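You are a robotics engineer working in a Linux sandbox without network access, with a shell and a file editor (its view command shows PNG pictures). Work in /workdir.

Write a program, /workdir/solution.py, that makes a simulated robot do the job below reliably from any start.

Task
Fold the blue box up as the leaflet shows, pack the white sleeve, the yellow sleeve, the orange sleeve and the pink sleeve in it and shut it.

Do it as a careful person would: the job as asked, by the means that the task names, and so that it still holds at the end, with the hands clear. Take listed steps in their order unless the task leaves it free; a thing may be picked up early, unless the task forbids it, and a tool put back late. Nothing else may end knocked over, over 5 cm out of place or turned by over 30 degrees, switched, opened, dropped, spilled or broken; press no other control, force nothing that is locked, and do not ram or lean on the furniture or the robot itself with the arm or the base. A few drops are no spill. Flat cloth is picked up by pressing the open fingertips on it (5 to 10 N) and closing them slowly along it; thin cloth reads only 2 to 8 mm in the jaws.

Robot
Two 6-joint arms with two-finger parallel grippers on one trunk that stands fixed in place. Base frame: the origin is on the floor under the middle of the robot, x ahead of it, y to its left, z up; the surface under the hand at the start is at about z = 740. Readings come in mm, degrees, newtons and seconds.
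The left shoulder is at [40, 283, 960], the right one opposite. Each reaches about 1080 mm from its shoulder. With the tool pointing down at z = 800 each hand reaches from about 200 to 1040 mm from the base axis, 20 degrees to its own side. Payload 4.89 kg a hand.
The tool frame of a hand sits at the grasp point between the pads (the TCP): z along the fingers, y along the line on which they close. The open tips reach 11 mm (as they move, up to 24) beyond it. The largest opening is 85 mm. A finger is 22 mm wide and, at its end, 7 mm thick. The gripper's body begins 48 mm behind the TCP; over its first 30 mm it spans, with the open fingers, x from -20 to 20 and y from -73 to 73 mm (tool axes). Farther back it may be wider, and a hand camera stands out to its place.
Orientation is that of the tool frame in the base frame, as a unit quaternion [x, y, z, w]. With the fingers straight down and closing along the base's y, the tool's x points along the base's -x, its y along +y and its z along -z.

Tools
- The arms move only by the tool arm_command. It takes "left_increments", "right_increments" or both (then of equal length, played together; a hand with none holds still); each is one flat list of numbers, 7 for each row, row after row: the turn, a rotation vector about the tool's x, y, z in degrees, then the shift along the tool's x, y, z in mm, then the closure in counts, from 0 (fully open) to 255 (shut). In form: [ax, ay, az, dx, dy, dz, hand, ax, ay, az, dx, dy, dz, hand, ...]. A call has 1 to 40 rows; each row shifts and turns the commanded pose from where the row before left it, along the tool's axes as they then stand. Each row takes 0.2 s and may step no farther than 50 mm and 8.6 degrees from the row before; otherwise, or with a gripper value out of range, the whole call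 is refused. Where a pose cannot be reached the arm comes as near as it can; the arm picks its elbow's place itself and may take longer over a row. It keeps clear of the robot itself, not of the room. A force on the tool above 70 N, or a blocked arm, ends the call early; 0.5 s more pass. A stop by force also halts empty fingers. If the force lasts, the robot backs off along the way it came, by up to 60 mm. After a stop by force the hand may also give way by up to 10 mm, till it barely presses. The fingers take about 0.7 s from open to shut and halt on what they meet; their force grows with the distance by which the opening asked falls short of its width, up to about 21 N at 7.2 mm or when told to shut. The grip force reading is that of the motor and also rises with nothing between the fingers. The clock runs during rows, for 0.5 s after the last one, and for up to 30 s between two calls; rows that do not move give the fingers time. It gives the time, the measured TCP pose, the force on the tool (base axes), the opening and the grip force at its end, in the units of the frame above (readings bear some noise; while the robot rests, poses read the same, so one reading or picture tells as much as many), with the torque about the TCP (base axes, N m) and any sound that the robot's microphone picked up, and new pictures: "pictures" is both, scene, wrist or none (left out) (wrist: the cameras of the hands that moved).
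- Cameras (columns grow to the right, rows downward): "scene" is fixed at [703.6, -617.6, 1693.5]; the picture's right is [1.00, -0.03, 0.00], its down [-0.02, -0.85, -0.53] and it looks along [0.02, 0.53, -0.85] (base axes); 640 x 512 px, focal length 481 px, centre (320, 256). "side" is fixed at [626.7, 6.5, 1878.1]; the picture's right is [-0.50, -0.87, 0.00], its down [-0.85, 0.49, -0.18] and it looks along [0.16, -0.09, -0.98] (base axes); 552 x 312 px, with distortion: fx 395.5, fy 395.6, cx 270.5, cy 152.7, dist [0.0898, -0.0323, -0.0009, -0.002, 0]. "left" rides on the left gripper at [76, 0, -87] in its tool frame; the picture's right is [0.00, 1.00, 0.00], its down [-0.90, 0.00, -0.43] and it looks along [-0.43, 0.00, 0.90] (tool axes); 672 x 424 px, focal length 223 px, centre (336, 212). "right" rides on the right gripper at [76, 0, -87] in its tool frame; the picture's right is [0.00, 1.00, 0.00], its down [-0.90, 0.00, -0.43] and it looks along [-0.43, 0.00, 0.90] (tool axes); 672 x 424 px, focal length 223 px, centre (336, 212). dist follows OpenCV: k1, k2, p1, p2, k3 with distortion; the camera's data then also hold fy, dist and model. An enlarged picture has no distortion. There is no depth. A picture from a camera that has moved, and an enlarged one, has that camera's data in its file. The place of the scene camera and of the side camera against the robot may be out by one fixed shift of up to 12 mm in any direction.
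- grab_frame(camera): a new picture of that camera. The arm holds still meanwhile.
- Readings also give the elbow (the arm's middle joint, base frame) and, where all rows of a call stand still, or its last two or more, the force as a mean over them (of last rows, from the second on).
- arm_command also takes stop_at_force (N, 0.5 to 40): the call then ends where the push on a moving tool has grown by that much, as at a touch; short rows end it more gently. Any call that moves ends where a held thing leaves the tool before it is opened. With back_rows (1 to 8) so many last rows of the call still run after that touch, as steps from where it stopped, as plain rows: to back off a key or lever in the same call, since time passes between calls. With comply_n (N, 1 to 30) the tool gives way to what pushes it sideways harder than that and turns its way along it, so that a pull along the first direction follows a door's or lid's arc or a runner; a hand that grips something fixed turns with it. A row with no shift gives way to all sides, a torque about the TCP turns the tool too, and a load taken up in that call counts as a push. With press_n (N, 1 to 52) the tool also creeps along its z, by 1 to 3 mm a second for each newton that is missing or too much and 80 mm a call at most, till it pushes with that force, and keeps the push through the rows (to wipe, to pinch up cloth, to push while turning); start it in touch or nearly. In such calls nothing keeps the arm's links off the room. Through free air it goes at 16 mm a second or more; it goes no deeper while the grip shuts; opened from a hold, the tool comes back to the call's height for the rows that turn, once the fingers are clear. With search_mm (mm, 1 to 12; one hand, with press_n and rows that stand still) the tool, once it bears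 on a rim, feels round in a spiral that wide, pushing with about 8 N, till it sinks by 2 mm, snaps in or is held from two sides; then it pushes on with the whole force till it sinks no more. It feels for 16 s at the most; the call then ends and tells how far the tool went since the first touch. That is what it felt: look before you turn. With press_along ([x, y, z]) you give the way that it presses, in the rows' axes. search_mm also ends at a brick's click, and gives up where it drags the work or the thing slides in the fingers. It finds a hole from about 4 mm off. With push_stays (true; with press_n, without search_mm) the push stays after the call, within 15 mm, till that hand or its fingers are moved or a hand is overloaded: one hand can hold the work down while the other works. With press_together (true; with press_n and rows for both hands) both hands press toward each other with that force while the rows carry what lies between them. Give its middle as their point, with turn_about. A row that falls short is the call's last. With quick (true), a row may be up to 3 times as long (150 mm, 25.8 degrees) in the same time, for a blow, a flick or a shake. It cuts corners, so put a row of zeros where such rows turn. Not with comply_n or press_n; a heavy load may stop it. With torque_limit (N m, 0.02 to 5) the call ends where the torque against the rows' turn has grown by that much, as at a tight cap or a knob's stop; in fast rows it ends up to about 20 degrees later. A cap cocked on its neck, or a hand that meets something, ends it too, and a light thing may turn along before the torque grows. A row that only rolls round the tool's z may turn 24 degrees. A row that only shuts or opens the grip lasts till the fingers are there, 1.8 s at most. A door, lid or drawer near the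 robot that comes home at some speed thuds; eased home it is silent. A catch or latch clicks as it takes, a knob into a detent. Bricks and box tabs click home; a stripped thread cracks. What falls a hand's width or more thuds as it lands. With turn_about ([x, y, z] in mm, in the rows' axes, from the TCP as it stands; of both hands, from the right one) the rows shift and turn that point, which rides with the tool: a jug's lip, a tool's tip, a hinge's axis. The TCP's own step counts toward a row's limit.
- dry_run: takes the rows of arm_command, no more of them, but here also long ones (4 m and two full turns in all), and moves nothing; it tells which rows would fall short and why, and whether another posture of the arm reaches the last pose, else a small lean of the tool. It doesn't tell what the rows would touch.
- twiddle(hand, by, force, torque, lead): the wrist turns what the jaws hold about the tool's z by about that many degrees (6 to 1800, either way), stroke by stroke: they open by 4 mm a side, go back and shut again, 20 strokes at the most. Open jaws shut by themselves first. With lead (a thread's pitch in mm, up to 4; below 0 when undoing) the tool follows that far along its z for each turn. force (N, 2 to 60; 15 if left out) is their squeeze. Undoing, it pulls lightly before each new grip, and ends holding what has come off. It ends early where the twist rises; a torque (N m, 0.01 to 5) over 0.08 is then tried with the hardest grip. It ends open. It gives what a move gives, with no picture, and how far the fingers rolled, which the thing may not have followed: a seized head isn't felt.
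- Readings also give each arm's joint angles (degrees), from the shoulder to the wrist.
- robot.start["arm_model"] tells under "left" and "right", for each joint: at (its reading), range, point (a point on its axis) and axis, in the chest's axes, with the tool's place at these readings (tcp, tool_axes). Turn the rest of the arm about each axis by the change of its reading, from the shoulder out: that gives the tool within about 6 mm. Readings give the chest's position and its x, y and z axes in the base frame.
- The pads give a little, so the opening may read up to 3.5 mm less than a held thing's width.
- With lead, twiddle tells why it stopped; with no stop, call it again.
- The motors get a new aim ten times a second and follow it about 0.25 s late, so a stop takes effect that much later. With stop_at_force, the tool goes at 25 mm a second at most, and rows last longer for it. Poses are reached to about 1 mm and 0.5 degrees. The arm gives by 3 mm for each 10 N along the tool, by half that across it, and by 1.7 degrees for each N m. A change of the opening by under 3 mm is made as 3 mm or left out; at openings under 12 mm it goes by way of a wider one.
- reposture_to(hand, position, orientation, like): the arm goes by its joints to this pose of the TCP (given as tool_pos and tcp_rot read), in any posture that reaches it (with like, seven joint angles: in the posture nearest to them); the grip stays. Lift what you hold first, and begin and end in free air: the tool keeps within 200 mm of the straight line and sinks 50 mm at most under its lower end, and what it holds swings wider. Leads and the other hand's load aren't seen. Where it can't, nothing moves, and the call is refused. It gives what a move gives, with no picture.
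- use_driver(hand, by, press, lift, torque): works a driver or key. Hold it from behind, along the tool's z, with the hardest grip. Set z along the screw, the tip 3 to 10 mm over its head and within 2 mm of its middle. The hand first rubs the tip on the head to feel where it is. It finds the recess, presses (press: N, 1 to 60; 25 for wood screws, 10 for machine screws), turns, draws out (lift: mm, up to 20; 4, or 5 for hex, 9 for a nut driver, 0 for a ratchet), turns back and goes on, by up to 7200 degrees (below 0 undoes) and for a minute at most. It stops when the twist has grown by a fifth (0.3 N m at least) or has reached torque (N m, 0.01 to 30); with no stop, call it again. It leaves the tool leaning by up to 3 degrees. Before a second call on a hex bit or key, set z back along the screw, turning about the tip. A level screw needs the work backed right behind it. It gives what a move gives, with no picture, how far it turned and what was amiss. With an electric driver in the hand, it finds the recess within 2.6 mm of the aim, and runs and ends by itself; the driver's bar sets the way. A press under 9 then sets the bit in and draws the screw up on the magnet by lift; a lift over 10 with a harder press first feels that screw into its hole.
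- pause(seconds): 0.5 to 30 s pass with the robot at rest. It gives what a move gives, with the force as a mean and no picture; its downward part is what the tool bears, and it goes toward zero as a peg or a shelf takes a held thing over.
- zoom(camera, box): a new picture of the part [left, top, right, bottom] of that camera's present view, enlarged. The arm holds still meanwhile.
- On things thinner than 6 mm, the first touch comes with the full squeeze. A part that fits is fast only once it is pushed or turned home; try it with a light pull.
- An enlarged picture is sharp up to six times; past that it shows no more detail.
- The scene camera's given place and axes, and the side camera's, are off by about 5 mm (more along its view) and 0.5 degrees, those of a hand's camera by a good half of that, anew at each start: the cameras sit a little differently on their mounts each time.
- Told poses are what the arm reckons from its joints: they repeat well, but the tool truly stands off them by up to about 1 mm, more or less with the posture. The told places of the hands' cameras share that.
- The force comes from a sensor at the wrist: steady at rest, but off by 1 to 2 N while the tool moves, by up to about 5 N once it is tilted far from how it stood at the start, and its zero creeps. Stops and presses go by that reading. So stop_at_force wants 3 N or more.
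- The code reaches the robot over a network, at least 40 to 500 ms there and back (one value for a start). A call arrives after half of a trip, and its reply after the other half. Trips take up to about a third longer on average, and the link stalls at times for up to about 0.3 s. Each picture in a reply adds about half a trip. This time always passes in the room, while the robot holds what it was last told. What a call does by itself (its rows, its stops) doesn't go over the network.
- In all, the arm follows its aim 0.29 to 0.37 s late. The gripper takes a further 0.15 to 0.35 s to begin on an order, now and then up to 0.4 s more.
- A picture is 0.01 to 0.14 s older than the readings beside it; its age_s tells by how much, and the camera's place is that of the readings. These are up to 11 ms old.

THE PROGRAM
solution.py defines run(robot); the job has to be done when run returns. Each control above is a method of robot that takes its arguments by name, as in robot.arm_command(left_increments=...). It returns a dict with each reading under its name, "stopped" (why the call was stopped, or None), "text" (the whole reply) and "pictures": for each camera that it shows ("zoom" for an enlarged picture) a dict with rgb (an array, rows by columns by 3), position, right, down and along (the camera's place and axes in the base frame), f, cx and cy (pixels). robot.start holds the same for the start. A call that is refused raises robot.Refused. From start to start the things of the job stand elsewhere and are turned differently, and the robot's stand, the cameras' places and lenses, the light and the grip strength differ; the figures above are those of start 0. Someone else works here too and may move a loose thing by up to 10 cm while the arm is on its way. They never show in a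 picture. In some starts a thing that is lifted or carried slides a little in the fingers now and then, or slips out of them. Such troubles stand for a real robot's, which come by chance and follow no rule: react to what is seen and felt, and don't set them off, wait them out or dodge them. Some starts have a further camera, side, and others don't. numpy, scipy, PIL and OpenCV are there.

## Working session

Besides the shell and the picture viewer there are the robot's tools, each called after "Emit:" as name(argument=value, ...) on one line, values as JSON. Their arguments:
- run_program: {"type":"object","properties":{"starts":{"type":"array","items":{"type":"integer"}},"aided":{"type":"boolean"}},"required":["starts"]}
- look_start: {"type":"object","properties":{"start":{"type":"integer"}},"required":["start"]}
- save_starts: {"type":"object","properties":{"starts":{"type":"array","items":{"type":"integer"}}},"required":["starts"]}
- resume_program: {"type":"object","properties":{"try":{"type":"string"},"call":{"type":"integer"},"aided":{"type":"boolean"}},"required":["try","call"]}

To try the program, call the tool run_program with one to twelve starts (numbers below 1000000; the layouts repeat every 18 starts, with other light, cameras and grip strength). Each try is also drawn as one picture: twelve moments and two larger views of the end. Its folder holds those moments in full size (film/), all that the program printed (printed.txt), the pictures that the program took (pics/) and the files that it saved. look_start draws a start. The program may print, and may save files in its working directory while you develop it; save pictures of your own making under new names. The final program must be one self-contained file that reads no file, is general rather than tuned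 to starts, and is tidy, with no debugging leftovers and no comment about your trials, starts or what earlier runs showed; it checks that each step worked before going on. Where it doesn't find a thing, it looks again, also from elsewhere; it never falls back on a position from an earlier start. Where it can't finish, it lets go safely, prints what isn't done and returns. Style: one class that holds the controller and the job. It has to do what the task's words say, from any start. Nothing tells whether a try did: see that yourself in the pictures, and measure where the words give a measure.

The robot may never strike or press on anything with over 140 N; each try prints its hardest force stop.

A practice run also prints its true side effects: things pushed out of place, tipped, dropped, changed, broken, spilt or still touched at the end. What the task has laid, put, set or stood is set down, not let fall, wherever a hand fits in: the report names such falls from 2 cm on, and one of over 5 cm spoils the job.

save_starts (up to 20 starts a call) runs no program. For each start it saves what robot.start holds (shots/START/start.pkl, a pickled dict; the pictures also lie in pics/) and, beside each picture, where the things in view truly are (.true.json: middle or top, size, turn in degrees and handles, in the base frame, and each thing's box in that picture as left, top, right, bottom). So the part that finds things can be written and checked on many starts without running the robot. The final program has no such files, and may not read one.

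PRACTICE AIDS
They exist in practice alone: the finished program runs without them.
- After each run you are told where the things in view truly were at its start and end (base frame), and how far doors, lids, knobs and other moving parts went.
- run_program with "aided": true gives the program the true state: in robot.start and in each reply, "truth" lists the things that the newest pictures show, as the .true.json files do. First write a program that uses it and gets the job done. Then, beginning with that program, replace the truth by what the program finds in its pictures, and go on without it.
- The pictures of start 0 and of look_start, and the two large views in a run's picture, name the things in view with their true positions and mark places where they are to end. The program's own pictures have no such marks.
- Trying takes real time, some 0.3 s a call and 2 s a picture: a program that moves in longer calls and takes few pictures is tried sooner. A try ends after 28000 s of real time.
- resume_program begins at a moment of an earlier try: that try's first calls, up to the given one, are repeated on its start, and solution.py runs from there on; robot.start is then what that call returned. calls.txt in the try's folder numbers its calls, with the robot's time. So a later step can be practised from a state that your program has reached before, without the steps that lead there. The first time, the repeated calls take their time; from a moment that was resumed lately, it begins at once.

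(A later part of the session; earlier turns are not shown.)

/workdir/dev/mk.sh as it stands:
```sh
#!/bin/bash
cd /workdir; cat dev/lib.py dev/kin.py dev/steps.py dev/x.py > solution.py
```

```bash
cd /workdir && sed -n 1,420p src/c_job.py
```

```text
# ------------------------------------------------------------------ the job

OVERHANG = 40
PACKING_PLACE = planar(0, 620, 0)
WORK_ZONE = np.array([(-345, -200, 0), (345, -200, 0), (335, 40, 0), (305, 150, 0), (220, 180, 0), (220, 370, 0),
                      (-220, 370, 0), (-220, 180, 0), (-305, 150, 0), (-335, 40, 0)], float)
SLOTS = {"white": -66, "yellow": -6, "orange": 53, "pink": 67.5}
SURVEY = [((200, 570, 380), (200, 650, 0)), ((300, 690, 420), (80, 690, 0)), ((500, 700, 430), (410, 700, 0))]
WORLD = np.eye(4)


class BoxPacker:
    def __init__(self, robot):
        self.robot = robot
        self.reply = self.pose = None
        self.settled = True
        self.clicks = 0
        self.read(robot.start)
        self.aimed = dict(self.pose)
        self.opening = {side: self.width(side) for side in HANDS}
        self.mount = {side: np.eye(4) for side in HANDS}
        self.colours = {}
        self.box = WORLD
        self.angles = {}
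        self.locked = False
        self.edge = self.table = None
        self.sleeves = {}
        self.packed = {}
        self.holder = None
        self.carrier = None

    # -------------------------------------------------------------- the arms

    def read(self, reply):
        self.reply = reply
        self.clicks += sum(sounds.count("click") for sounds in re.findall("heard:.*", reply["text"]))
        self.pose = {
            side: np.linalg.inv(BENCH) @ frame(Rotation.from_quat(reply[hand + "_tcp_rot"]).as_matrix(),
                                               reply[hand + "_tool_pos"])
            for side, hand in HANDS.items()}

    def width(self, side):
        return self.reply[HANDS[side] + "_grip_width"]

    def support(self, side):
        """The force that pushes a tool upward."""
        return self.reply[HANDS[side] + "_contact_force"][2]

    def here(self, side, base=None):
        return np.linalg.inv(self.box if base is None else base) @ self.aimed[side]

    def tips(self, side):
        """Where the fingertips are, in the box frame."""
        return apply(np.linalg.inv(self.box) @ self.pose[side], (0, 0, reach(self.width(side))))

    def settle(self, side):
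        """Waits till a hand in free air is at rest, and takes its aim from where it stands."""
        if not self.settled:
            self.read(self.robot.pause(seconds=0.5))
            self.settled = True
        shift, turn = apart(self.aimed[side], self.pose[side])
        if shift > 1.2 or turn > 0.6:
            self.aimed[side] = self.pose[side]

    def move(self, paths, opening=None, base=None, step=30, turn=7, wait=0, **options):
        """Takes the hands together along their paths; false if a touch ended that early.

        A path is a list of poses or of (pose, opening), in the box frame unless base says otherwise.
        """
        base = self.box if base is None else base
        goals = {}
        for side, path in paths.items():
            width = self.opening[side] if opening is None else opening
            path = [p if isinstance(p, tuple) else (p, width) for p in (path if isinstance(path, list) else [path])]
            goals[side] = [(base @ pose, width) for pose, width in path]
        rows, last = [], self.aimed
        for i in range(max(map(len, goals.values()))):
            goal = {side: path[min(i, len(path) - 1)] for side, path in goals.items()}
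            gaps = np.array([apart(last[side], goal[side][0]) for side in goal])
            count = max(1, int(np.ceil((gaps / (step, turn)).max() - 1e-6)))
            rows += [{side: (between(last[side], pose, k / count), width) for side, (pose, width) in goal.items()}
                     for k in range(1, count + 1)]
            last = {side: pose for side, (pose, _) in goal.items()}
        return self.play(rows + rows[-1:] * wait, options)

    def play(self, rows, options):
        while rows:
            batch, increments = rows[:40], {}
            for side in batch[0]:
                numbers = []
                for pose, width in (row[side] for row in batch):
                    change = np.linalg.inv(self.aimed[side]) @ pose
                    closure = np.clip(round(255 * (1 - width / FULL_OPENING)), 0, 255)
                    numbers += [*rotvec(change[:3, :3]), *change[:3, 3], closure]
                    self.aimed[side], self.opening[side] = pose, width
                increments[HANDS[side] + "_increments"] = [float(n) for n in numbers]
            self.read(self.robot.arm_command(**increments, **options))
            self.settled = False
            stopped, text = self.reply["stopped"], self.reply["text"]
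            if stopped or "out of reach" in text:
                self.aimed.update({side: self.pose[side] for side in batch[0]})
            if not stopped:
                rows = rows[40:]
            elif "left the tool" in stopped and self.carrier is None:
                row = re.search(r"row (\d+)", text)
                rest = rows[max(0, int(row.group(1)) - 1) if row else 0:]
                return self.move({side: [row[side] for row in rest] for side in batch[0]},
                                 base=WORLD, step=45, turn=8, **options)
            elif "stop_at_force" in options and "as much as was asked" in text:
                return False
            else:
                raise RuntimeError("a move was stopped: " + stopped)
        return True

    def go(self, side, path, opening=None, **options):
        return self.move({side: path}, opening, **options)

    def both(self, path, opening=None, **options):
        return self.move({side: path(side) for side in HANDS}, opening, **options)

    def grip(self, side, opening, wait=3):
        self.go(side, self.here(side), opening, wait=wait)

    def fly(self, goals, opening=None, height=150, base=None):
        """Takes the hands up to a height, across, and down to their goals."""
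        paths = {}
        for side, goal in goals.items():
            start = self.here(side, base)
            start, end = (moved(pose, z=max(0, height - pose[2, 3])) for pose in (start, goal))
            middle = between(start, end, 0.5)
            if apart(start, end)[1] > 110:
                middle[:3, :3] = lean()
            paths[side] = [start, middle, end, goal]
        self.move(paths, opening, base, step=45, turn=8.3)

    def touch_down(self, goals, opening, height=110):
        self.fly({side: moved(goal, z=70) for side, goal in goals.items()}, opening, height)
        if not self.move({side: moved(goal, z=7) for side, goal in goals.items()}, step=10, stop_at_force=6):
            raise RuntimeError("something is in the way of the fingers")
        self.move({side: moved(goal, z=-2) for side, goal in goals.items()}, step=4)

    def bear_down(self, side, force):
        """Has a hand push straight down, and keep doing so while the other one works."""
        down = -self.aimed[side][2, :3]
        self.go(side, self.here(side), wait=4, press_n=force, press_along=down.tolist(), push_stays=True)
        if self.support(side) < force / 2:
            raise RuntimeError("the fingers do not feel the card")

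    def lift_off(self, side, rise):
        self.aimed[side] = self.pose[side]
        start = self.here(side)
        self.go(side, [moved(start, z=14), moved(start, z=rise)])
        self.settle(side)

    def hold(self, side, u, v, axes, opening, force=15, height=110):
        """Holds card down that lies on the table."""
        low_corner = 11 * abs(axes[2, 0]) + 7 * abs(axes[2, 1])
        self.touch_down({side: tips_at((u, v, CARD + low_corner), axes, opening)}, opening, height)
        self.bear_down(side, force)
        self.holder = side

    def hold_floor(self, side):
        """Has this hand hold the box's floor down, and the other one free."""
        if self.holder != side:
            self.let_go()
            self.fly({-side: self.near_view(-side)}, 0)
            self.hold(side, 45 * side, 5, lean(), 50, height=160)

    def hold_ears(self, side):
        """Has this hand hold both ears of its side down, which draws the front and back walls upright."""
        def on_ears(wall, above=0):
            _, v, z = apply(fold({"back": wall, ("back ear", side): 90})["back ear", side], (166 * side, 132.5, 0))
            opening = min(2 * v - 7, FULL_OPENING)
            return tips_at((115 * side, 0, z + above), lean(camera=(side, 0, 0)), opening), opening

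        self.let_go()
        start, opening = on_ears(66, 12)
        self.fly({side: start}, opening)
        self.go(side, [on_ears(wall) for wall in span(66, 93, 2)])
        self.bear_down(side, 15)
        if self.tips(side)[2] < 44:
            raise RuntimeError("the fingers slipped off the ears")
        self.holder = side
        self.angles.update(front=90, back=90)

    def let_go(self, rise=130):
        if self.holder:
            self.lift_off(self.holder, rise)
            self.holder = None

    def withdraw(self):
        """Opens the hands a little and backs them out along their fingers, then up and aside."""
        self.holder = self.carrier = None
        for side in HANDS:
            self.aimed[side] = self.pose[side]
            self.grip(side, min(FULL_OPENING, self.width(side) + 8))
            start = self.here(side, WORLD)
            if start[2, 3] < 300:
                self.go(side, start @ frame(origin=(0, 0, -70)), base=WORLD)
        self.fly({side: self.high_view(side) for side in HANDS}, 0, 200)

    # -------------------------------------------------------------- looking

    @staticmethod
    def near_view(side, v=-10):
        return vantage(vec(270 * side, v, 300), (95 * side, v, 0))

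    @staticmethod
    def high_view(side):
        return vantage(vec(340 * side, -100, 450), (0, 40, 50))

    def picture(self, side):
        return self.robot.grab_frame(camera=HANDS[side])["pictures"][HANDS[side]]

    def shoot(self, side):
        self.settle(side)
        view = make_view(side, self.picture(side), self.mount[side])
        if side in self.colours:
            mark_card(view, *self.colours[side])
        return view

    def sweep(self, stations):
        """Pictures of the bench from both hands, at each (eye, target) of the right hand."""
        views = []
        for eye, target in stations:
            self.fly({side: vantage(vec(*eye) * (side, 1, 1), vec(*target) * (side, 1, 1)) for side in HANDS},
                     0, 300, WORLD)
            views += [self.shoot(side) for side in HANDS]
        return views

    def survey(self):
        """Finds the blank, the table and the sleeves, and sets the cameras right by the blank."""
        views = self.sweep(SURVEY)
        for side in HANDS:
            self.colours[side] = learn_colours([view for view in views if view.hand == side])
        for view in views:
            mark_card(view, *self.colours[view.hand])
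        rough = search_box(views, planar(0, 660, 0), {}, 240, 180)
        box, _, mounts, share = fit_box(views, rough, {}, {}, calibrate=True)
        if share < 0.75:
            raise RuntimeError("the blank was not found")
        self.box = box
        for view in views:
            view.pose = view.pose @ mounts[view.hand]
        self.mount = {side: self.mount[side] @ mounts[side] for side in HANDS}
        self.edge, left, right = find_table(views)
        self.table = np.array([(left, self.edge), (right, self.edge + 520)])
        self.name_sleeves(views)

    def on_table(self, points, margin):
        return ((points[..., :2] > self.table[0] + margin) & (points[..., :2] < self.table[1] - margin)).all(axis=-1)

    def name_sleeves(self, views):
        names = [name for name in SLOTS if name not in self.packed]
        found = find_sleeves(views, self.on_table(MAP, 5), len(names))
        if len(found) < len(names):
            raise RuntimeError("a sleeve was not found")
        unlike = [[np.linalg.norm(np.clip(f[1], -0.6, 0.7) - TINTS[name]) for f in found] for name in names]
        self.sleeves = {names[i]: found[k][0] for i, k in zip(*linear_sum_assignment(unlike))}

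    def look(self, eyes, scans=None, height=150):
        """Measures the box from these tool poses; scans gives the creases in doubt and their ranges."""
        self.fly(eyes, 0, height)
        if self.locate([self.shoot(side) for side in eyes], scans or {}):
            return
        self.let_go()
        self.fly({side: self.high_view(side) for side in HANDS}, 0, 200)
        if not self.locate([self.shoot(side) for side in HANDS], scans or {}):
            raise RuntimeError("the box was not found")

    def locate(self, views, scans):
        for extent in (0, 150):
            box, angles = self.box, dict(self.angles)
            if extent:
                box = search_box(views, box, angles, extent, 50)
            for name, (low, high) in scans.items():
                values = span(low, high, 4)
                cover = np.array([overlap(views, box, {**angles, name: value}) for value in values])
                likely = values[cover >= cover.max() - 40]
                angles[name] = likely[np.argmin(np.abs(likely - angles.get(name, 0)))]
            loose = {"lid", *scans, *(name for name in ("front", "back") if name in angles and not self.locked)}
            box, angles, _, share = fit_box(views, box, angles,
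                                            {name: 6 if name in loose else 1.5 for name in list(PANELS)[1:]})
            if share > 0.6:
                self.box = box
                self.angles.update({name: angles[name] for name in loose})
                return True
        return False

    def expect(self, name, low, high=180):
        if not low <= self.angles[name] <= high:
            raise RuntimeError(f"the crease {name} stands at {self.angles[name]:.0f} degrees")

    # -------------------------------------------------------------- carrying sleeves

    def refind(self, name, views):
        """Finds a sleeve again near where it lay, else anywhere; gives how far it has moved."""
        old = self.sleeves[name]
        others = [pose for other, pose in self.sleeves.items() if other != name]
        region = self.on_table(MAP, 5) & (np.linalg.norm(MAP - old[:3, 3], axis=-1) < 140)
        found = [f[0] for f in find_sleeves(views, region, 3)
                 if all(apart(f[0], other)[0] > 30 for other in others)
                 and np.linalg.norm(np.clip(f[1], -0.6, 0.7) - TINTS[name]) < 0.65]
        if found:
            self.sleeves[name] = found[0]
            return apart(old, found[0])[0]
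        self.name_sleeves(self.sweep([((330, 560, 400), (330, 640, 0)), ((500, 700, 430), (410, 700, 0))]))
        return np.inf

    @staticmethod
    def grip_on(sleeve, tips):
        """The tool pose that grips a lying sleeve with the fingertips at this height."""
        along = sleeve[:3, 0] * (1, 1, 0)
        along *= np.sign(along @ (0.15 * np.sign(sleeve[0, 3]), -1, 0))
        return tips_at((*sleeve[:2, 3], tips), lean(camera=along), SLEEVE[1])

    def pick(self, name, tips):
        """Grips a sleeve and lifts it a little; gives the hand."""
        for _ in range(4):
            side = LEFT if self.sleeves[name][0, 3] < 0 else RIGHT
            self.fly({side: moved(self.grip_on(self.sleeves[name], tips), z=100)}, 72, 150, WORLD)
            if self.refind(name, [self.shoot(side)]) < 25:
                break
        else:
            raise RuntimeError(f"the {name} sleeve was not found")
        grip = self.grip_on(self.sleeves[name], tips)
        self.go(side, moved(grip, z=60 - tips), base=WORLD)
        if not self.go(side, grip, base=WORLD, step=10, stop_at_force=5):
            raise RuntimeError(f"the fingers met something beside the {name} sleeve")
        self.grip(side, 36)
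        if abs(self.width(side) - SLEEVE[1]) > 4:
            raise RuntimeError(f"the {name} sleeve is not in the fingers")
        self.carrier = side
        return side

    def slide_in_grip(self, side, tips):
        """How far the held sleeve has slid toward the camera, and down."""
        if abs(self.width(side) - SLEEVE[1]) > 4:
            raise RuntimeError("the sleeve has slipped out of the fingers")
        views = [self.shoot(side)]
        nominal = self.pose[side] @ frame(np.diag([1.0, -1, -1]), (0, 0, reach(SLEEVE[1]) + tips - SLEEVE[2] / 2))
        pose, _ = climb(edge_score(views, nominal, 5, True), nominal, [((30, 2), (16, 2), (12, 3))], (0, 2, 4))
        pose, clarity = climb(edge_score(views, pose, 2, True), pose, [((3, 0.5), (3, 0.5), (3, 1))], (0, 2, 4))
        along, _, up = apply(np.linalg.inv(nominal), pose[:3, 3])
        return along, -up

    def set_down(self, side, goal, opening, base=None):
        """Lowers the held sleeve till it stands, and opens the fingers."""
        if not self.go(side, goal, base=base, step=4, stop_at_force=4):
            if self.here(side, base)[2, 3] > goal[2, 3] + 16:
                raise RuntimeError("the sleeve met something on its way down")
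        self.carrier = None
        self.grip(side, opening, wait=2)

    def clear_the_way(self):
        """Sets aside those sleeves that lie where the blank and the hands have to go."""
        goal = planar(0, self.edge + OVERHANG, 0)
        sweep = [apply(between(self.box, goal, share), outline(name))
                 for share in np.linspace(0, 1, 25) for name in PANELS]
        needed = distance_map(sweep + [apply(goal, WORK_ZONE)])
        for _ in range(8):
            in_the_way = [name for name, pose in self.sleeves.items() if room(needed, pose[None])[0] < 14]
            if not in_the_way:
                return
            self.set_aside(max(in_the_way, key=lambda name: abs(self.sleeves[name][0, 3])), needed)
        raise RuntimeError("a sleeve is still in the way")

    def set_aside(self, name, needed):
        tips = 14
        side = self.pick(name, tips)
        start = self.sleeves[name]
        others = distance_map([rectangle(pose, *SLEEVE[:2]) for other, pose in self.sleeves.items() if other != name])
        border = cv2.distanceTransform(self.on_table(MAP, 0).astype(np.uint8), cv2.DIST_L2, 5) * CELL

        def score(poses):
            slack = np.min([room(needed, poses) - 24, room(others, poses) - 40, room(border, poses) - 20], axis=0)
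            stretch = np.linalg.norm(poses[:, :2, 3] - (283 * side, 40), axis=1)
            return (np.minimum(slack, 12) - np.maximum(stretch - 820, 0)
                    - 0.03 * np.linalg.norm(poses[:, :3, 3] - start[:3, 3], axis=1))

        spot, _ = climb(score, planar(420 * side, self.edge + 260, 90, SLEEVE[2] / 2), [((220, 8), (200, 8), (60, 30))])
        if min(room(others, spot[None])[0], room(border, spot[None])[0]) < 10:
            self.grip(side, 72)
            raise RuntimeError(f"there is no room to set the {name} sleeve aside")
        goal = self.grip_on(spot, tips)
        path = np.array([between(self.grip_on(start, tips), goal, share) for share in np.linspace(0, 1, 15)])
        lift = 22 if room(others, path).min() > 20 else 66
        self.go(side, [moved(self.here(side, WORLD), z=lift), moved(goal, z=lift)], base=WORLD, step=20)
        _, sunk = self.slide_in_grip(side, tips)
        self.go(side, moved(goal, z=min(lift, sunk + 10)), base=WORLD, step=15)
        self.set_down(side, moved(goal, z=sunk - 1), 66, WORLD)
        self.sleeves[name] = spot
        self.go(side, moved(goal, z=100), base=WORLD)
        self.refind(name, [self.shoot(side)])

    # -------------------------------------------------------------- folding the tray

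    def bring_to_edge(self):
        """Slides the blank till its front hangs over the table's edge, where fingers get under it."""
        goal = planar(0, self.edge + OVERHANG, 0)
        for _ in range(6):
            square = np.linalg.inv(self.box) @ planar(*self.box[:2, 3], 0)
            self.look({side: square @ self.near_view(side, 70) for side in HANDS})
            if abs(self.box[1, 3] - goal[1, 3]) < 5 and abs(self.box[0, 3]) < 20 and abs(yaw_of(self.box)) < 2:
                return
            self.touch_down({side: tips_at((145 * side, 30, CARD), lean(), 20) for side in HANDS}, 20)
            held = {side: moved(self.here(side), z=-8) for side in HANDS}
            self.move(held, step=4)
            self.both(lambda side: [between(self.box, goal, share) @ held[side] for share in np.linspace(0, 1, 7)],
                      base=WORLD, step=12, turn=3)
            self.box = goal
            self.both(lambda side: moved(held[side], z=25), step=10)
        raise RuntimeError("the blank does not slide to the table's edge")

    def start_back_crease(self):
        """Tips the floor up against the held back wall, which then stands off the table."""
        self.hold(LEFT, -60, 115, lean(-0.6, 0, (-1, 0, 0)), 0, force=11, height=150)

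        def under_front(angle, out=0, slant=0.47):
            crease = vec(0, 78.3, CARD / 2)
```

```bash
cd /workdir && sed -n 420,820p src/c_job.py
```

```text
            crease = vec(0, 78.3, CARD / 2)
            tipped = frame(rotation((-angle, 0, 0)), crease) @ frame(origin=-crease)
            return moved(tipped @ poke("front", (70, -140.5), {}, tipped[:3, :3].T @ lean(0, -slant), 20), v=-out)

        self.fly({RIGHT: moved(under_front(0, 25, 0.25), z=-6)}, 0)
        self.go(RIGHT, [moved(under_front(0), z=-6)] + [under_front(a) for a in span(0, 55, 3)])
        self.go(RIGHT, [under_front(a, max(0, 36 - a) * 1.3, np.interp(a, [14, 36], [0.3, 0.47]))
                        for a in span(55, 14, 3)] + [under_front(14, 45, 0.2)])
        self.let_go(20)
        self.fly({RIGHT: self.near_view(RIGHT, 40)})
        self.hold(LEFT, -30, 5, lean(0, -0.2), 50, height=130)
        self.angles["back"] = 20
        self.look({RIGHT: self.near_view(RIGHT, 40)}, {"back": (0, 60)})
        self.expect("back", 12)

    def raise_back_wall(self):
        """Pushes the lid over by its wing, first with the floor held, then well past upright."""
        def under_wing(angle):
            axes = lean(min(1.2, 0.55 + angle * 0.012), 0.25, (-1, 0, 0))
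            return poke("lid", (157, 215), {"back": angle}, axes, 20 + max(0, angle - 90) * 0.6)

        if not self.holder:
            self.hold(LEFT, -30, 5, lean(0, -0.2), 50)
        self.fly({RIGHT: moved(under_wing(10), u=25)}, 0, 120)
        self.go(RIGHT, [under_wing(a) for a in (*span(10, 106, 6), *span(106, 32, 12))])
        self.let_go(80)
        self.hold(LEFT, -212, 20, lean(-0.5, 0, (-1, 0, 0)), FULL_OPENING, height=100)
        self.go(RIGHT, [under_wing(a) for a in span(32, 156, 6)], wait=10)
        self.go(RIGHT, [under_wing(a) for a in span(156, 64, 10)]
                + [moved(under_wing(64), u=60), moved(under_wing(64), u=70, v=-200, z=30)])
        self.let_go()
        self.angles.update(back=76, lid=8)
        self.look({side: self.near_view(side) for side in HANDS}, {"back": (10, 100)})
        self.expect("back", 62, 100)

    def raise_front_wall(self):
        def under_front(angle, slant=0.47):
            return poke("front", (85, -140.5), {"front": angle}, lean(0.3, -slant), 20 - max(0, angle - 60) * 0.07)

        self.hold_floor(LEFT)
        self.fly({RIGHT: moved(under_front(0, 0.25), v=-25, z=-6)}, 0, 110)
        self.go(RIGHT, [moved(under_front(0), z=-6)] + [under_front(a) for a in span(0, 148)], wait=10)
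        self.go(RIGHT, [under_front(a) for a in span(148, 65, 12)])
        self.angles["front"] = 80
        self.look({RIGHT: self.near_view(RIGHT)}, {"front": (0, 100)})
        self.expect("front", 62, 100)

    def fold_ears(self, side):
        """Bends both ears of one side far into the box, from where they spring back to square."""
        front, back = ("front ear", side), ("back ear", side)
        self.hold_floor(-side)
        self.look({side: self.near_view(side)})
        walls = {"front": self.angles["front"] + 2, "back": self.angles["back"]}

        def on_front_ear(angle):
            return poke(front, (165 * side, -108), {**walls, front: angle}, lean(0.3 * side, -0.1))

        def on_back_ear(angle):
            share = np.clip((angle - 30) / 100, 0, 1)
            axes = lean((0.9 - 0.6 * share) * side, 0.2 - 0.45 * share)
            return poke(back, (168 * side, 108), {**walls, back: angle}, axes)

        self.fly({side: on_front_ear(-14)}, 0, 105)
        self.go(side, [on_front_ear(a) for a in span(-14, 162, 10)], wait=5)
        behind = on_back_ear(-14)
        self.go(side, [on_front_ear(a) for a in span(162, 70, 15)]
                + [moved(behind, u=60 * side, v=-110), moved(behind, u=45 * side), behind])
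        self.go(side, [on_back_ear(a) for a in span(-14, 162, 10)], wait=5)
        self.go(side, [on_back_ear(a) for a in span(162, 70, 15)])
        self.angles.update({front: 85, back: 85})
        self.look({side: self.near_view(side)}, {front: (0, 90), back: (0, 90)})
        self.expect(front, 60)
        self.expect(back, 60)

    def raise_side_wall(self, side):
        """Lifts a side flap between the fingers, then pinches it and creases it along its top."""
        outer, top, gap = ("outer", side), ("top", side), 36
        self.hold_floor(-side)
        self.look({side: self.near_view(side)})
        v = (self.edge - 19 - apply(self.box, (240 * side, 0, 0))[1]) / self.box[1, 1]

        def lifting(angle):
            share, axes = max(angle, 0) / 50, lean(0.84 * side)
            end = vec((113.2 + 127.3 * np.cos(np.radians(angle))) * side, v * (1 - np.clip(2 * share - 0.8, 0, 1)),
                      127.3 * np.sin(np.radians(angle)))
            upward = vec(-0.766 * side, 0, 0.643)
            return tips_at(end + axes[:, 2] * (15 + 26 * share ** 2) + gap / 2 * upward, axes, gap)

        def astride(wall, bend, opening=CARD, out=0, aside=0):
            pose = fold({outer: wall, top: bend})[top]
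            return tips_at(apply(pose, ((176 + out) * side, 0, aside)), aim(-side * pose[:3, 0], NEAR), opening)

        self.fly({side: moved(lifting(-3), u=20 * side)}, gap, 60)
        self.go(side, [lifting(a) for a in span(-3, 50, 5)]
                + [astride(a, 0, gap, 24, gap / 2 - 2) for a in span(50, 90)[1:]]
                + [astride(90, 0, gap, 0, gap / 2 - 6)])
        self.go(side, astride(90, 0), 0, wait=4)
        if not 0.9 < self.width(side) < 4:
            raise RuntimeError("the side wall is not in the fingers")
        self.go(side, [astride(90 - 79 * s, 102 * s) for s in np.linspace(0, 1, 13)], wait=4)
        self.go(side, [astride(11 + 31 * s, 102 - 52 * s) for s in np.linspace(0, 1, 6)])
        self.go(side, astride(42, 50, gap), gap, wait=2)
        self.go(side, astride(42, 50, gap, 80))
        self.angles.update({outer: 41, top: 50})
        self.look({side: self.near_view(side)}, {outer: (0, 70), top: (0, 90)})
        self.expect(outer, 20)
        self.expect(top, 25)

    @staticmethod
    def claw(side, wall, bend, wide=False):
        """Pose and opening with one fingertip on the inner wall and the other behind the outer wall."""
        inner = ("inner", side)
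        pose = fold({("outer", side): wall, ("top", side): min(bend, 90), inner: max(0, bend - 90)})[inner]
        u, _, z = apply(pose, (np.interp(bend, [100, 150], [218, 234]) * side, 0, -4.5)) * (side, 1, 1)
        tilt, wall = np.radians([np.interp(wall + bend, [150, 180, 200, 212], [52, 24, 8, 0]), wall])
        opening = 68 if wide else ((114.5 - u) * np.sin(wall) + z * np.cos(wall)) / np.sin(wall + tilt) - 3.5
        u, z = (u, z) + (opening / 2 + 3.5) * vec(np.cos(tilt), -np.sin(tilt))
        return tips_at((u * side, 0, z), lean(np.tan(tilt) * side), opening), opening

    def roll_side_wall(self, side):
        """Rolls the inner wall down over the ears, which the front and back walls must keep low."""
        outer, top, inner = (("outer", side), ("top", side), ("inner", side))

        def stroke(*stations, wide=False):
            return [self.claw(side, *(vec(*a) + (vec(*b) - a) * share), wide) for a, b in zip(stations, stations[1:])
                    for share in np.linspace(0, 1, int(np.abs(vec(*b) - a).max() / 5) + 2)]

        if self.locked:
            self.hold_floor(-side)
        else:
            self.hold_ears(-side)
        self.look({side: self.near_view(side)}, {outer: (20, 90)})
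        wall, bend = self.angles[outer], self.angles[top]
        if wall < 80:
            hooked = max(bend + 8, 66)
            hook = 152 - hooked, hooked
            start, wide = self.claw(side, wall - 12, bend - 5, True)
            self.fly({side: start}, wide, 140)
            self.go(side, stroke((wall - 12, bend - 5), hook, wide=True), wait=1)
            end, narrow = self.claw(side, *hook)
            self.go(side, [(between(self.here(side), end, share), wide + share * (narrow - wide))
                           for share in np.linspace(0, 1, 6)], wait=1)
            self.angles.update({outer: 51, top: 95})
            if not self.go(side, stroke(hook, (89, max(hooked, 90)), (89, 165)), stop_at_force=20):
                raise RuntimeError("the inner wall is stuck")
        else:
            self.fly({side: self.on_wall(side, 22)}, 30)
        self.angles.update({outer: 90, top: 90, inner: 90})
        self.seat_tabs(side)
        self.angles.update({("front ear", side): 90, ("back ear", side): 90}, front=88, back=88)
        self.locked = True

    @staticmethod
    def on_wall(side, z):
        return tips_at((111 * side, 0, z), lean())

    def seat_tabs(self, side):
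        """Wipes the inner wall down till its tabs find their slots, and presses till they click."""
        clicks = self.clicks
        for opening in (4.5, 3.5, 2.5):
            self.go(side, self.on_wall(side, 24), 20, wait=2)
            self.grip(side, opening, wait=4)
            if not 4 < self.width(side) < 9:
                raise RuntimeError("the inner wall does not close on the outer one")
            self.go(side, self.on_wall(side, 1), step=2)
            self.go(side, self.on_wall(side, 8), 24, wait=2)
            self.go(side, self.on_wall(side, 80))
            if self.clicks == clicks:
                self.grip(side, 0)
                self.go(side, self.on_wall(side, 62), step=4)
                self.bear_down(side, 24)
                self.lift_off(side, 26)
            if self.clicks > clicks:
                return
            self.go(side, self.on_wall(side, 80), 24, wait=2)
        raise RuntimeError("the tabs do not click home")

    def move_tray(self):
        """Takes the tray by its side walls and slides it wholly onto the table."""
        self.let_go()
        self.look({side: self.near_view(side) for side in HANDS})
        self.fly({side: self.on_wall(side, 80) for side in HANDS}, 30)
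        if not self.both(lambda side: self.on_wall(side, 35), step=10, stop_at_force=5):
            raise RuntimeError("the fingers met the tray's walls")
        self.both(lambda side: self.on_wall(side, 35), 0, wait=3)
        if not all(4 < self.width(side) < 9 for side in HANDS):
            raise RuntimeError("the tray's walls are not in the fingers")
        self.both(lambda side: [between(self.box, PACKING_PLACE, share) @ self.on_wall(side, 35)
                                for share in np.linspace(0, 1, 5)], base=WORLD, step=15, turn=3)
        self.box = PACKING_PLACE
        self.both(lambda side: self.on_wall(side, 35), 30, wait=2)
        self.overview()
        shift, turn = apart(self.box, PACKING_PLACE)
        if shift > 25 or turn > 8:
            raise RuntimeError("the tray did not follow the hands")

    # -------------------------------------------------------------- packing

    def pack(self, name):
        """Lays a sleeve in its slot, clear of the side walls and the front, where wings and flap go."""
        last = len(self.packed) == len(SLOTS) - 1
        tips, slot = 26 if last else 20, SLOTS[name]
        side = self.pick(name, tips)

        def carried(u, v, bottom):
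            return tips_at((u, v, tips + bottom), lean(), SLEEVE[1])

        self.go(side, [moved(self.here(side), z=85), carried(290 * side, -15, 85)], step=25)
        if not self.locate([self.shoot(-side)], {}):
            raise RuntimeError("the box was not found")
        along, sunk = self.slide_in_grip(side, tips)
        self.go(side, [carried(250 * side, along - 5, 76 + sunk), carried(slot, along - 3, 76 + sunk)], step=25)
        along, sunk = self.slide_in_grip(side, tips)
        self.go(side, carried(slot, along - 1, 68 + sunk))
        if not self.go(side, carried(slot, along + 2, 25 + sunk), step=8, stop_at_force=5):
            raise RuntimeError(f"the {name} sleeve met something on its way down")
        self.set_down(side, carried(slot, along + 6, CARD + sunk - 1), 48)
        self.packed[name] = planar(slot, 6, 90, CARD + SLEEVE[2] / 2)
        del self.sleeves[name]
        self.go(side, carried(slot, 3, 55), step=15)
        self.go(side, vantage(vec(slot, -95, 250), (slot, -42, 0)), 72)
        self.check_packed([self.shoot(side)])
        self.fly({side: self.high_view(side)}, 0)

    def check_packed(self, views):
        for name, expected in self.packed.items():
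            pose, clarity = fit_sleeve(views, self.box @ expected, 9, top_only=True)
            if clarity < 0.3:
                raise RuntimeError(f"the {name} sleeve does not lie in its slot")
            self.packed[name] = np.linalg.inv(self.box) @ pose

    def close_up_sleeves(self):
        """Pushes the first three sleeves together, with the tray held by its left wall."""
        def finger(u, z):
            return tips_at((u, 6, z), lean())

        self.fly({LEFT: tips_at((-111, 0, 80), lean()), RIGHT: finger(91, 80)}, 26)
        self.grip(RIGHT, 0)
        if not self.move({LEFT: tips_at((-111, 0, 50), lean()), RIGHT: finger(91, 30)}, step=10, stop_at_force=5):
            raise RuntimeError("the fingers met something beside the sleeves")
        self.grip(LEFT, 0)
        self.go(RIGHT, [finger(75, 25), finger(44, 25)], step=6)
        self.move({RIGHT: [(finger(52, 25), 0), (finger(52, 70), 0)], LEFT: (self.here(LEFT), 26)}, step=15)
        self.go(LEFT, moved(self.here(LEFT), z=40))
        self.fly({LEFT: self.high_view(LEFT)}, 0)
        for name, u in zip(self.packed, (-78, -34, 10)):
            self.packed[name] = planar(u, 6, 90, CARD + SLEEVE[2] / 2)
        self.go(RIGHT, vantage(vec(10, -95, 250), (10, -42, 0)), 72)
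        self.check_packed([self.shoot(RIGHT)])
        self.fly({RIGHT: self.high_view(RIGHT)}, 0)

    # -------------------------------------------------------------- shutting

    def overview(self, scans=None, height=150):
        self.look({side: self.high_view(side) for side in HANDS}, scans, height)

    def lid_angles(self):
        """The lid's and back wall's bend, as that of a lid on an upright wall."""
        return {"back": 90, "lid": self.angles["lid"] + self.angles["back"] - 90}

    def bend_wing(self, side):
        wing = ("wing", side)
        self.overview()

        def astride(angle, opening=CARD, out=0):
            pose = fold({**self.lid_angles(), wing: angle})[wing]
            fingers = -pose[:3, :3] @ unit((0.6 * side, 1, 0))
            return tips_at(apply(pose, (130 * side, 250, 0)) - out * fingers, aim(fingers, side * pose[:3, 0]), opening)

        start = self.angles.get(wing, 0)
        self.fly({side: astride(start, 40, 50)}, 40, 250)
        self.go(side, astride(start))
        self.grip(side, 0)
        if not 0.9 < self.width(side) < 4:
            raise RuntimeError("the wing is not in the fingers")
        self.go(side, [astride(a) for a in span(start, 118)], wait=3)
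        self.go(side, [astride(a) for a in span(118, 62)])
        self.grip(side, 25, wait=2)
        self.go(side, [astride(62, 25, 50), astride(30, 25, 110)])
        self.angles[wing] = 61
        self.overview({wing: (0, 90)}, 300)
        self.expect(wing, 42)

    def bend_flap(self):
        """Hooks the flap far over with one hand while a finger of the other backs the lid."""
        lid = self.lid_angles()

        def claw(angle, up=0, gap=0):
            panels = fold({**lid, "flap": angle})
            _, v, z = apply(panels["flap"], (0, np.interp(angle, [0, 60], [335, 340]), -CARD / 2))
            crease = apply(panels["lid"], (0, 294.9, 0))[1]
            front = v + np.interp(angle, [0, 20, 70, 100], [10, 7, 6, 0]) + gap
            opening = max(crease + np.interp(angle, [90, 130], [12, 2]) - front, 20)
            return tips_at((5, front + opening / 2, z + up), lean(camera=(1, 0, 0)), opening), opening

        def backing(angle, gap=0):
            return poke("lid", (-10, np.interp(angle, [20, 45, 80], [280, 262, 205])), lid, lean(-0.7, -2.1), 0, gap, 1)

        self.fly({LEFT: backing(0, 90)}, 0)
        self.go(LEFT, backing(0), step=15)
        start, opening = claw(0, gap=20)
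        self.fly({RIGHT: start}, opening, 325)
        self.move({RIGHT: [claw(a) for a in span(0, 95, 5)], LEFT: [backing(a) for a in span(0, 95, 5)]})
        self.go(LEFT, [moved(backing(95, 50), z=-10), moved(backing(95, 110), u=-40)])
        self.go(RIGHT, [claw(a) for a in span(95, 146)], wait=3)
        self.go(RIGHT, [claw(a) for a in span(146, 75, 12)] + [claw(75, 50)])
        self.go(LEFT, moved(self.here(LEFT), u=-150))
        self.angles["flap"] = 81
        self.overview({"flap": (0, 100)}, 200)
        self.expect("flap", 62)

    @staticmethod
    def fork(side, raised, out=0, back=0):
        """The pose whose open fingers straddle a wing's crease, with the lid so far from shut."""
        pose = fold({"back": 90, "lid": 90 - raised})["lid"]
        along, normal, outward = pose[:3, 1], -pose[:3, 2], vec(side, 0, 0)
        corner = unit(normal + outward)
        tilt = np.radians(np.interp(raised, [25, 90], [65, 30]))
        axes = aim(-corner * np.sin(tilt) - along * np.cos(tilt), along * np.sin(tilt) - corner * np.cos(tilt))
        point = apply(pose, (105 * side, 255, 0)) + corner * (11 * np.cos(tilt) - 24)
        return tips_at(point + outward * (out - 2) + normal * back, axes, 50)

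    def shut(self):
        """Lowers the lid with its wings held in, guides the flap behind the front wall, and presses."""
        def on_lid(raised, gap=0):
            return poke("lid", (-55, 235), {"back": 90, "lid": 90 - raised}, lean(-0.45, 0.15), 0, gap)

        def on_flap(raised, bend, depth=42, gap=0):
            angles = {"back": 90, "lid": 90 - raised, "flap": bend}
            return poke("flap", (15, 294.9 + depth), angles, lean(0.35, -0.75, (1, 0, 0)), 0, gap)

        raised = 90 - self.lid_angles()["lid"]
        self.fly({side: moved(self.fork(side, raised, 90, 8), z=30) for side in HANDS}, 50)
        self.both(lambda side: self.fork(side, raised, 25, 8))
        self.both(lambda side: self.fork(side, raised, 0, 8), step=8)
        self.both(lambda side: [self.fork(side, r) for r in span(raised, 27, 5)])

        self.go(LEFT, [self.fork(LEFT, 27, 15, 15), self.fork(LEFT, 27, 20, 50)])
        self.go(LEFT, on_lid(29, 40), 0, wait=2)
        self.go(LEFT, on_lid(28), step=8)
        self.go(RIGHT, [self.fork(RIGHT, 27, 15, 15), self.fork(RIGHT, 27, 40, 70)])
        self.fly({RIGHT: on_flap(29, 70, gap=10)}, 0, 170)
        self.go(RIGHT, [on_flap(29, bend) for bend in span(70, 104)])
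        self.move({LEFT: [on_lid(r) for r in span(29, 17, 3)],
                   RIGHT: [on_flap(r, 104, np.interp(r, [17, 24], [32, 42])) for r in span(29, 17, 3)]})
        self.go(RIGHT, moved(self.here(RIGHT), 20, -40, 40))
        self.go(LEFT, [on_lid(r) for r in span(17, -2, 3)], wait=3)
        self.go(LEFT, on_lid(0, 40))
        self.angles.update({"lid": 90, "flap": 90, ("wing", LEFT): 90, ("wing", RIGHT): 90})
        self.overview({"lid": (20, 92), ("wing", LEFT): (40, 90), ("wing", RIGHT): (40, 90)})
        self.expect("lid", 84)

    # -------------------------------------------------------------- the whole

    def steps(self):
        return [
            ("find the blank and the sleeves", self.survey),
            ("set sleeves out of the way", self.clear_the_way),
            ("bring the blank to the table's edge", self.bring_to_edge),
            ("start the back crease", self.start_back_crease),
            ("raise the back wall", self.raise_back_wall),
            ("raise the front wall", self.raise_front_wall),
            ("fold the right ears in", self.fold_ears, RIGHT),
            ("fold the left ears in", self.fold_ears, LEFT),
            ("raise the left wall", self.raise_side_wall, LEFT),
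            ("roll the left wall in", self.roll_side_wall, LEFT),
            ("raise the right wall", self.raise_side_wall, RIGHT),
            ("roll the right wall in", self.roll_side_wall, RIGHT),
            ("move the tray back from the edge", self.move_tray),
            ("pack the white sleeve", self.pack, "white"),
            ("pack the yellow sleeve", self.pack, "yellow"),
            ("pack the orange sleeve", self.pack, "orange"),
            ("make room for the last sleeve", self.close_up_sleeves),
            ("pack the pink sleeve", self.pack, "pink"),
            ("bend the left wing", self.bend_wing, LEFT),
            ("bend the right wing", self.bend_wing, RIGHT),
            ("bend the flap", self.bend_flap),
            ("shut the box", self.shut),
        ]

    def attempt(self, title, action, *arguments):
        for _ in range(3):
            try:
                action(*arguments)
                return True
            except (RuntimeError, self.robot.Refused) as error:
                print(f"Could not {title}: {error}.")
                self.withdraw()
        return False

    def run(self):
        steps = self.steps()
        for index, step in enumerate(steps):
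            if not self.attempt(*step):
                print("Not done: " + "; ".join(step[0] for step in steps[index:]) + ".")
                return
        print("The box is folded, packed and shut.")


def run(robot):
    BoxPacker(robot).run()
```

```bash
cd /workdir && cat dev/aid.py src/mk.sh; ls runs | tail -20; ls dev
```

```text
# ===================== development aid =====================
import pickle, glob, os, sys, time, traceback
np.set_printoptions(precision=1, suppress=True, linewidth=220)
NAMES={'front wall':'front','back wall':'back','lid':'lid','tuck flap':'flap'}
for g,n in HANDS.items():
    NAMES.update({n+' front ear':('front ear',g),n+' back ear':('back ear',g),n+' outer wall':('outer',g),n+' wall top':('top',g),n+' inner wall':('inner',g),n+' lid wing':('wing',g)})
PIV={'front':(0,-78.3),'back':(0,78.3),('outer',-1):(-113.2,0),('outer',1):(113.2,0)}
def short(n): return n if isinstance(n,str) else {'front ear':'fe','back ear':'be'}.get(n[0],n[0][:3])+'LR'[n[1]>0]
def tpose(t,z=None):
    P=np.linalg.inv(BENCH)@planar(*t['centre'][:2],t['yaw'],t['centre'][2])
    if z is not None: P[2,3]=z
    return P
def true_box(T):
    if 'blue box' not in T: return None,{}
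    b=T['blue box']; X=[(0,0)]; Y=[b['centre'][:2]]; ang={}
    for n,t in T.items():
        if 'now' in t and n[9:] in NAMES:
            k=NAMES[n[9:]]; ang[k]=t['now']
            if k in PIV: X.append(PIV[k]); Y.append(t['pivot'][:2])
    X=np.array(X,float); Y=np.array(Y,float); a=np.radians(b['yaw'])
    if len(X)>2:
        x=X-X.mean(0); y=Y-Y.mean(0); a2=np.arctan2((x[:,0]*y[:,1]-x[:,1]*y[:,0]).sum(),(x*y).sum())
        a+=np.clip((a2-a+np.pi)%(2*np.pi)-np.pi,-.0087,.0087)
    R=rotation((0,0,np.degrees(a))); return np.linalg.inv(BENCH)@frame(R,[*(Y-X@R[:2,:2].T).mean(0),740]),ang
def perr(P,T,m=360):
    D=np.linalg.inv(T)@P; return np.r_[D[:2,3],(yaw_of(D)+m/2)%m-m/2]
class Aided(BoxPacker):
    def __init__(s,robot):
        s.T={}; s.stage=0; s.k=0; s.rec=[]; s.log={}; s.lastS={}; super().__init__(robot)
        if CONF.get('state'):
            L=pickle.load(open(glob.glob(f"/workdir/runs/{CONF['state'][0]}*/state.pkl")[0],'rb'))
            s.__dict__.update([x for x in L.values() if x['stage']==CONF['state'][1]][0]); s.aimed=dict(s.pose); s.opening={g:s.width(g) for g in HANDS}
        elif s.reply['time_s']>0:
            for f in sorted(glob.glob('/workdir/runs/*/state.pkl'))[::-1]:
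                x=[v for k,v in pickle.load(open(f,'rb')).items() if np.abs(np.subtract(k,s.key())).max()<=2]; x=x and x[0]
                if x: s.__dict__.update(x); print('state from',f,'stage',s.stage); break
            else: raise RuntimeError(f'no state {s.key()}')
    def key(s): return (s.reply['time_s'],*np.round(s.reply['left_tool_pos']),*np.round(s.reply['right_tool_pos']))
    def say(s,*a): print(f"  [{s.reply['time_s']:.0f}]",*a)
    def move(s,paths,*a,**k):
        r=super().move(paths,*a,**k)
        if CONF.get('trace'):
            f=sys._getframe(1)
            while f.f_code.co_name in('go','both','grip','move','play','fly'): f=f.f_back
            g=list(paths)[0]; s.probe(f'{f.f_code.co_name[:9]}:{f.f_lineno} {HANDS[g][0]}',CONF['trace'],hand=g)
            if CONF.get('pics'): s.robot.grab_frame(camera=CONF['pics'])
        return r
    def read(s,r):
        super().read(r)
        for l in r['text'].split('\n'):
            if re.search(r'heard|reach|stopped|blocked',l) and not l.startswith(('left_','right_')): s.say('!',l[:170].replace('the force on the tool changed by as much as was asked; the commanded pose now lies','touch'))
    def picture(s,side):
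        s.shot=s.robot.grab_frame(camera=HANDS[side]); return s.shot['pictures'][HANDS[side]]
    def shoot(s,side):
        a=s.aimed[side]; v=super().shoot(side); d=apart(a,s.aimed[side])
        c=apply(np.linalg.inv(s.pose[side]),(v.pose@np.linalg.inv(s.mount[side]))[:3,3])-(76,0,-87)
        if d[0]>0 or np.abs(c).max()>1.5: s.say('resync',np.array(d),c)
        T={t['name']:t for t in s.shot.get('truth') or []}
        if s.reply['time_s']-getattr(s,'tT',-9)>1.5: s.T={}
        s.T.update(T); s.tT=s.reply['time_s']; p=s.shot['pictures'][HANDS[side]]
        v.raw=dict(side=side,pic={**{k:p[k] for k in p if k!='rgb'},'png':cv2.imencode('.png',np.asarray(p['rgb']))[1]},mount=s.mount[side].copy(),tool=s.pose[side].copy(),T=T)
        for n in SLOTS:
            if n+' sleeve' in T:
                c=np.array(T[n+' sleeve']['centre'])
                if n in s.lastS and np.linalg.norm(c-s.lastS[n])>12 and n!=getattr(s,'busy',None) and n not in s.packed: s.say('MOVED',n,s.lastS[n],c)
                s.lastS[n]=c
        return v
    def record(s,kind,views,**k):
        s.k+=1
        pickle.dump(dict(kind=kind,stage=s.stage,views=[v.raw for v in views],box=s.box,angles=dict(s.angles),colours=s.colours,sleeves=dict(s.sleeves),packed=dict(s.packed),table=s.table,T=dict(s.T),**k),open(f'rec_{s.stage:02d}_{s.k:03d}_{kind}.pkl','wb'))
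    def sweep(s,st):
        V=super().sweep(st); s.T={}
        for v in V: s.T.update(v.raw['T'])
        s.record('sweep',V); return V
    def check_box(s,ok,names=()):
        B,ang=true_box(s.T)
        if B is None: s.say('box ok' if ok else 'box LOST',perr(s.box,WORLD),*[f'{short(n)} {s.angles[n]:.0f}' for n in names]); return ok
        e=perr(s.box,B); da={n:s.angles.get(n,0)-a for n,a in ang.items()}
        bad=not ok or np.abs(e[:2]).max()>4 or abs(e[2])>1.8 or any(abs(da.get(n,0))>15 for n in names) or any(abs(da.get(n,0))>8 for n in('lid','back','front'))
        s.say('box' if ok else 'LOST',perr(B,WORLD).round(),'err',e,*[f'{short(n)} {ang[n]:.0f}{da[n]:+.0f}' if n in ang else f'{short(n)} ?{s.angles[n]:.0f}' for n in PANELS if n in names or abs(da.get(n,0))>5],'BAD' if bad else '')
        if bad and CONF.get('fix',1): s.box=B; s.angles.update(ang); return True
        return ok
    def locate(s,views,scans):
        s.record('locate',views,scans=scans); return s.check_box(super().locate(views,scans),scans)
    def survey(s):
        super().survey(); s.check_box(True); s.say('table',s.table.ravel(),'mounts',*[np.r_[rotvec(m[:3,:3]),m[:3,3]] for m in s.mount.values()])
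    def name_sleeves(s,views):
        try: super().name_sleeves(views)
        except RuntimeError as e:
            s.say('NAMES FAIL',e)
            if not(s.T and CONF.get('fix',1)): raise
        out=[]
        for n in SLOTS:
            if n not in s.packed and n+' sleeve' in s.T:
                P=tpose(s.T[n+' sleeve']); e=perr(s.sleeves.get(n,WORLD),P,180); out+=[n[0],e]
                if np.abs(e).max()>8:
                    out+=['BAD']
                    if CONF.get('fix',1): s.sleeves[n]=P
        s.say('sleeves',*out)
    def refind(s,n,views):
        s.record('refind',views,name=n); t=s.T.get(n+' sleeve'); d=super().refind(n,views)
        if t and np.isfinite(d):
            P=tpose(t); e=perr(s.sleeves[n],P,180); bad=np.abs(e).max()>5
            if bad or np.abs(e).max()>2.5 or d>8: s.say('refind',n,round(d),'err',e,'BAD' if bad else '')
            if bad and CONF.get('fix',1): s.sleeves[n]=P
        elif not np.isfinite(d): s.say('refind',n,'LOST')
        return d
    def pick(s,n,tips):
        s.busy=None; r=super().pick(n,tips); s.busy=n; return r
    def slide_in_grip(s,side,tips):
        keep=s.shoot; got=[]
        s.shoot=lambda g:got.append(keep(g)) or got[-1]
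        try: r=super().slide_in_grip(side,tips)
        finally: del s.shoot
        s.record('grip',got,tips=tips,name=s.busy); t=s.T.get(s.busy+' sleeve')
        if t:
            c=apply(np.linalg.inv(s.pose[side]),tpose(t)[:3,3]); tr=np.array([c[0],c[2]-(reach(44)+tips-22)]); bad=np.abs(tr-r).max()>3.5
            if bad or np.abs(tr).max()>3: s.say('slide',np.array(r),'true',tr,t.get('tilt'),'BAD' if bad else '')
            if bad and CONF.get('fix',1): return tr
        return r
    def check_packed(s,views):
        s.record('packed',views)
        try: super().check_packed(views)
        except RuntimeError as e:
            s.say('PACKED FAIL',e)
            if not(s.T and CONF.get('fix',1)): raise
        B,_=true_box(s.T)
        s.say('packed',*[x for n,P in s.packed.items() for x in (n[0],perr(P,planar(0,0,90))[[1,0,2]].round()*(-1,1,1),perr(np.linalg.inv(B)@tpose(s.T[n+' sleeve']),planar(0,0,90),180)[[1,0,2]].round()*(-1,1,1) if B is not None and n+' sleeve' in s.T else '')])
    def attempt(s,title,*a):
        s.log[s.key()]=pickle.loads(pickle.dumps({k:v for k,v in s.__dict__.items() if k not in('robot','reply','pose','log','rec','shot')})); pickle.dump(s.log,open('state.pkl','wb'))
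        print(s.stage,title,s.reply['time_s'])
        if CONF.get('once'): a[0](*a[1:]); return True
        return super().attempt(title,*a)
    def run(s):
        S=s.steps()
        for s.stage in range(s.stage,len(S)):
            if s.stage>CONF.get('last',99) or not s.attempt(*S[s.stage]): break
        else: print('DONE',s.reply['time_s'])
        s.stage+=s.stage==len(S)-1; s.log[s.key()]={k:v for k,v in s.__dict__.items() if k not in('robot','reply','pose','log','rec','shot')}; pickle.dump(s.log,open('state.pkl','wb'))
LOG=[]; _print=print
def print(*a):
    l=' '.join(str(x) for x in a).replace('; the commanded pose is now the measured one','').replace('the held thing left the tool','LEFT'); LOG.append(l)
    with open('log.txt','a') as f: f.write(l+'\n')
def run(robot):
    try: Aided(robot).run()
    except Exception: print(''.join(traceback.format_exc().split('\n')[-12:])[-500:])
    _print(LOG[-1][-300:])
def probe(s,tag,side,cam=None,hand=None):
    """true state of one side"""
    r=s.robot.grab_frame(camera=cam or 'scene'); T={t['name']:t for t in r.get('truth') or []}; B,a=true_box(T)
    if B is None: B=s.box
    hand=hand or side; Bi=np.linalg.inv(B); tip=apply(Bi@s.pose[hand],(0,0,reach(s.width(hand)))); F=lambda g:(Bi@np.linalg.inv(BENCH))[:3,:3]@s.reply[HANDS[g]+'_contact_force']
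    s.say(tag,*[f'{short(n)[:3]} {a[n]:.0f}' for n in a if n in('front','back') or (not isinstance(n,str) and n[1]==side and n[0]!='wing')],'| d',perr(B,s.box),'tip',tip,'w',s.width(hand),'F',F(hand).round(),'H',F(-hand).round())
Aided.probe=probe
#!/bin/bash
cd /workdir; cat src/a_geo.py src/b_vis.py src/c_job.py > solution.py
[ -n "$1" ] && { echo "CONF=dict($2)"; cat dev/aid.py; } >> solution.py
[ -n "$3" ] && cat $3 >> solution.py
python3 -m py_compile solution.py
034_start9
036_start0
036_start103
036_start5
037_start5
038_start103
038_start14
038_start3
039_start3
040_start3
041_start3
042_start3
043_start3
044_start0
044_start103
044_start14
044_start3
045_start14
046_start14
047_start3
aid.py
all1.png
all2.png
clear.py
col.py
e1.py
e2.py
e3.py
e4.py
e5.py
edge.py
edges.json
film.py
geo.py
k1.py
kin.py
leaf.png
leaf.py
lib.py
mk.sh
mock.py
mock2.py
rec.py
rect.png
steps.py
steps_ok034.py
t.png
t0.py
t1.py
t2.py
top.png
topview.py
v.png
x.py
x1.py
```

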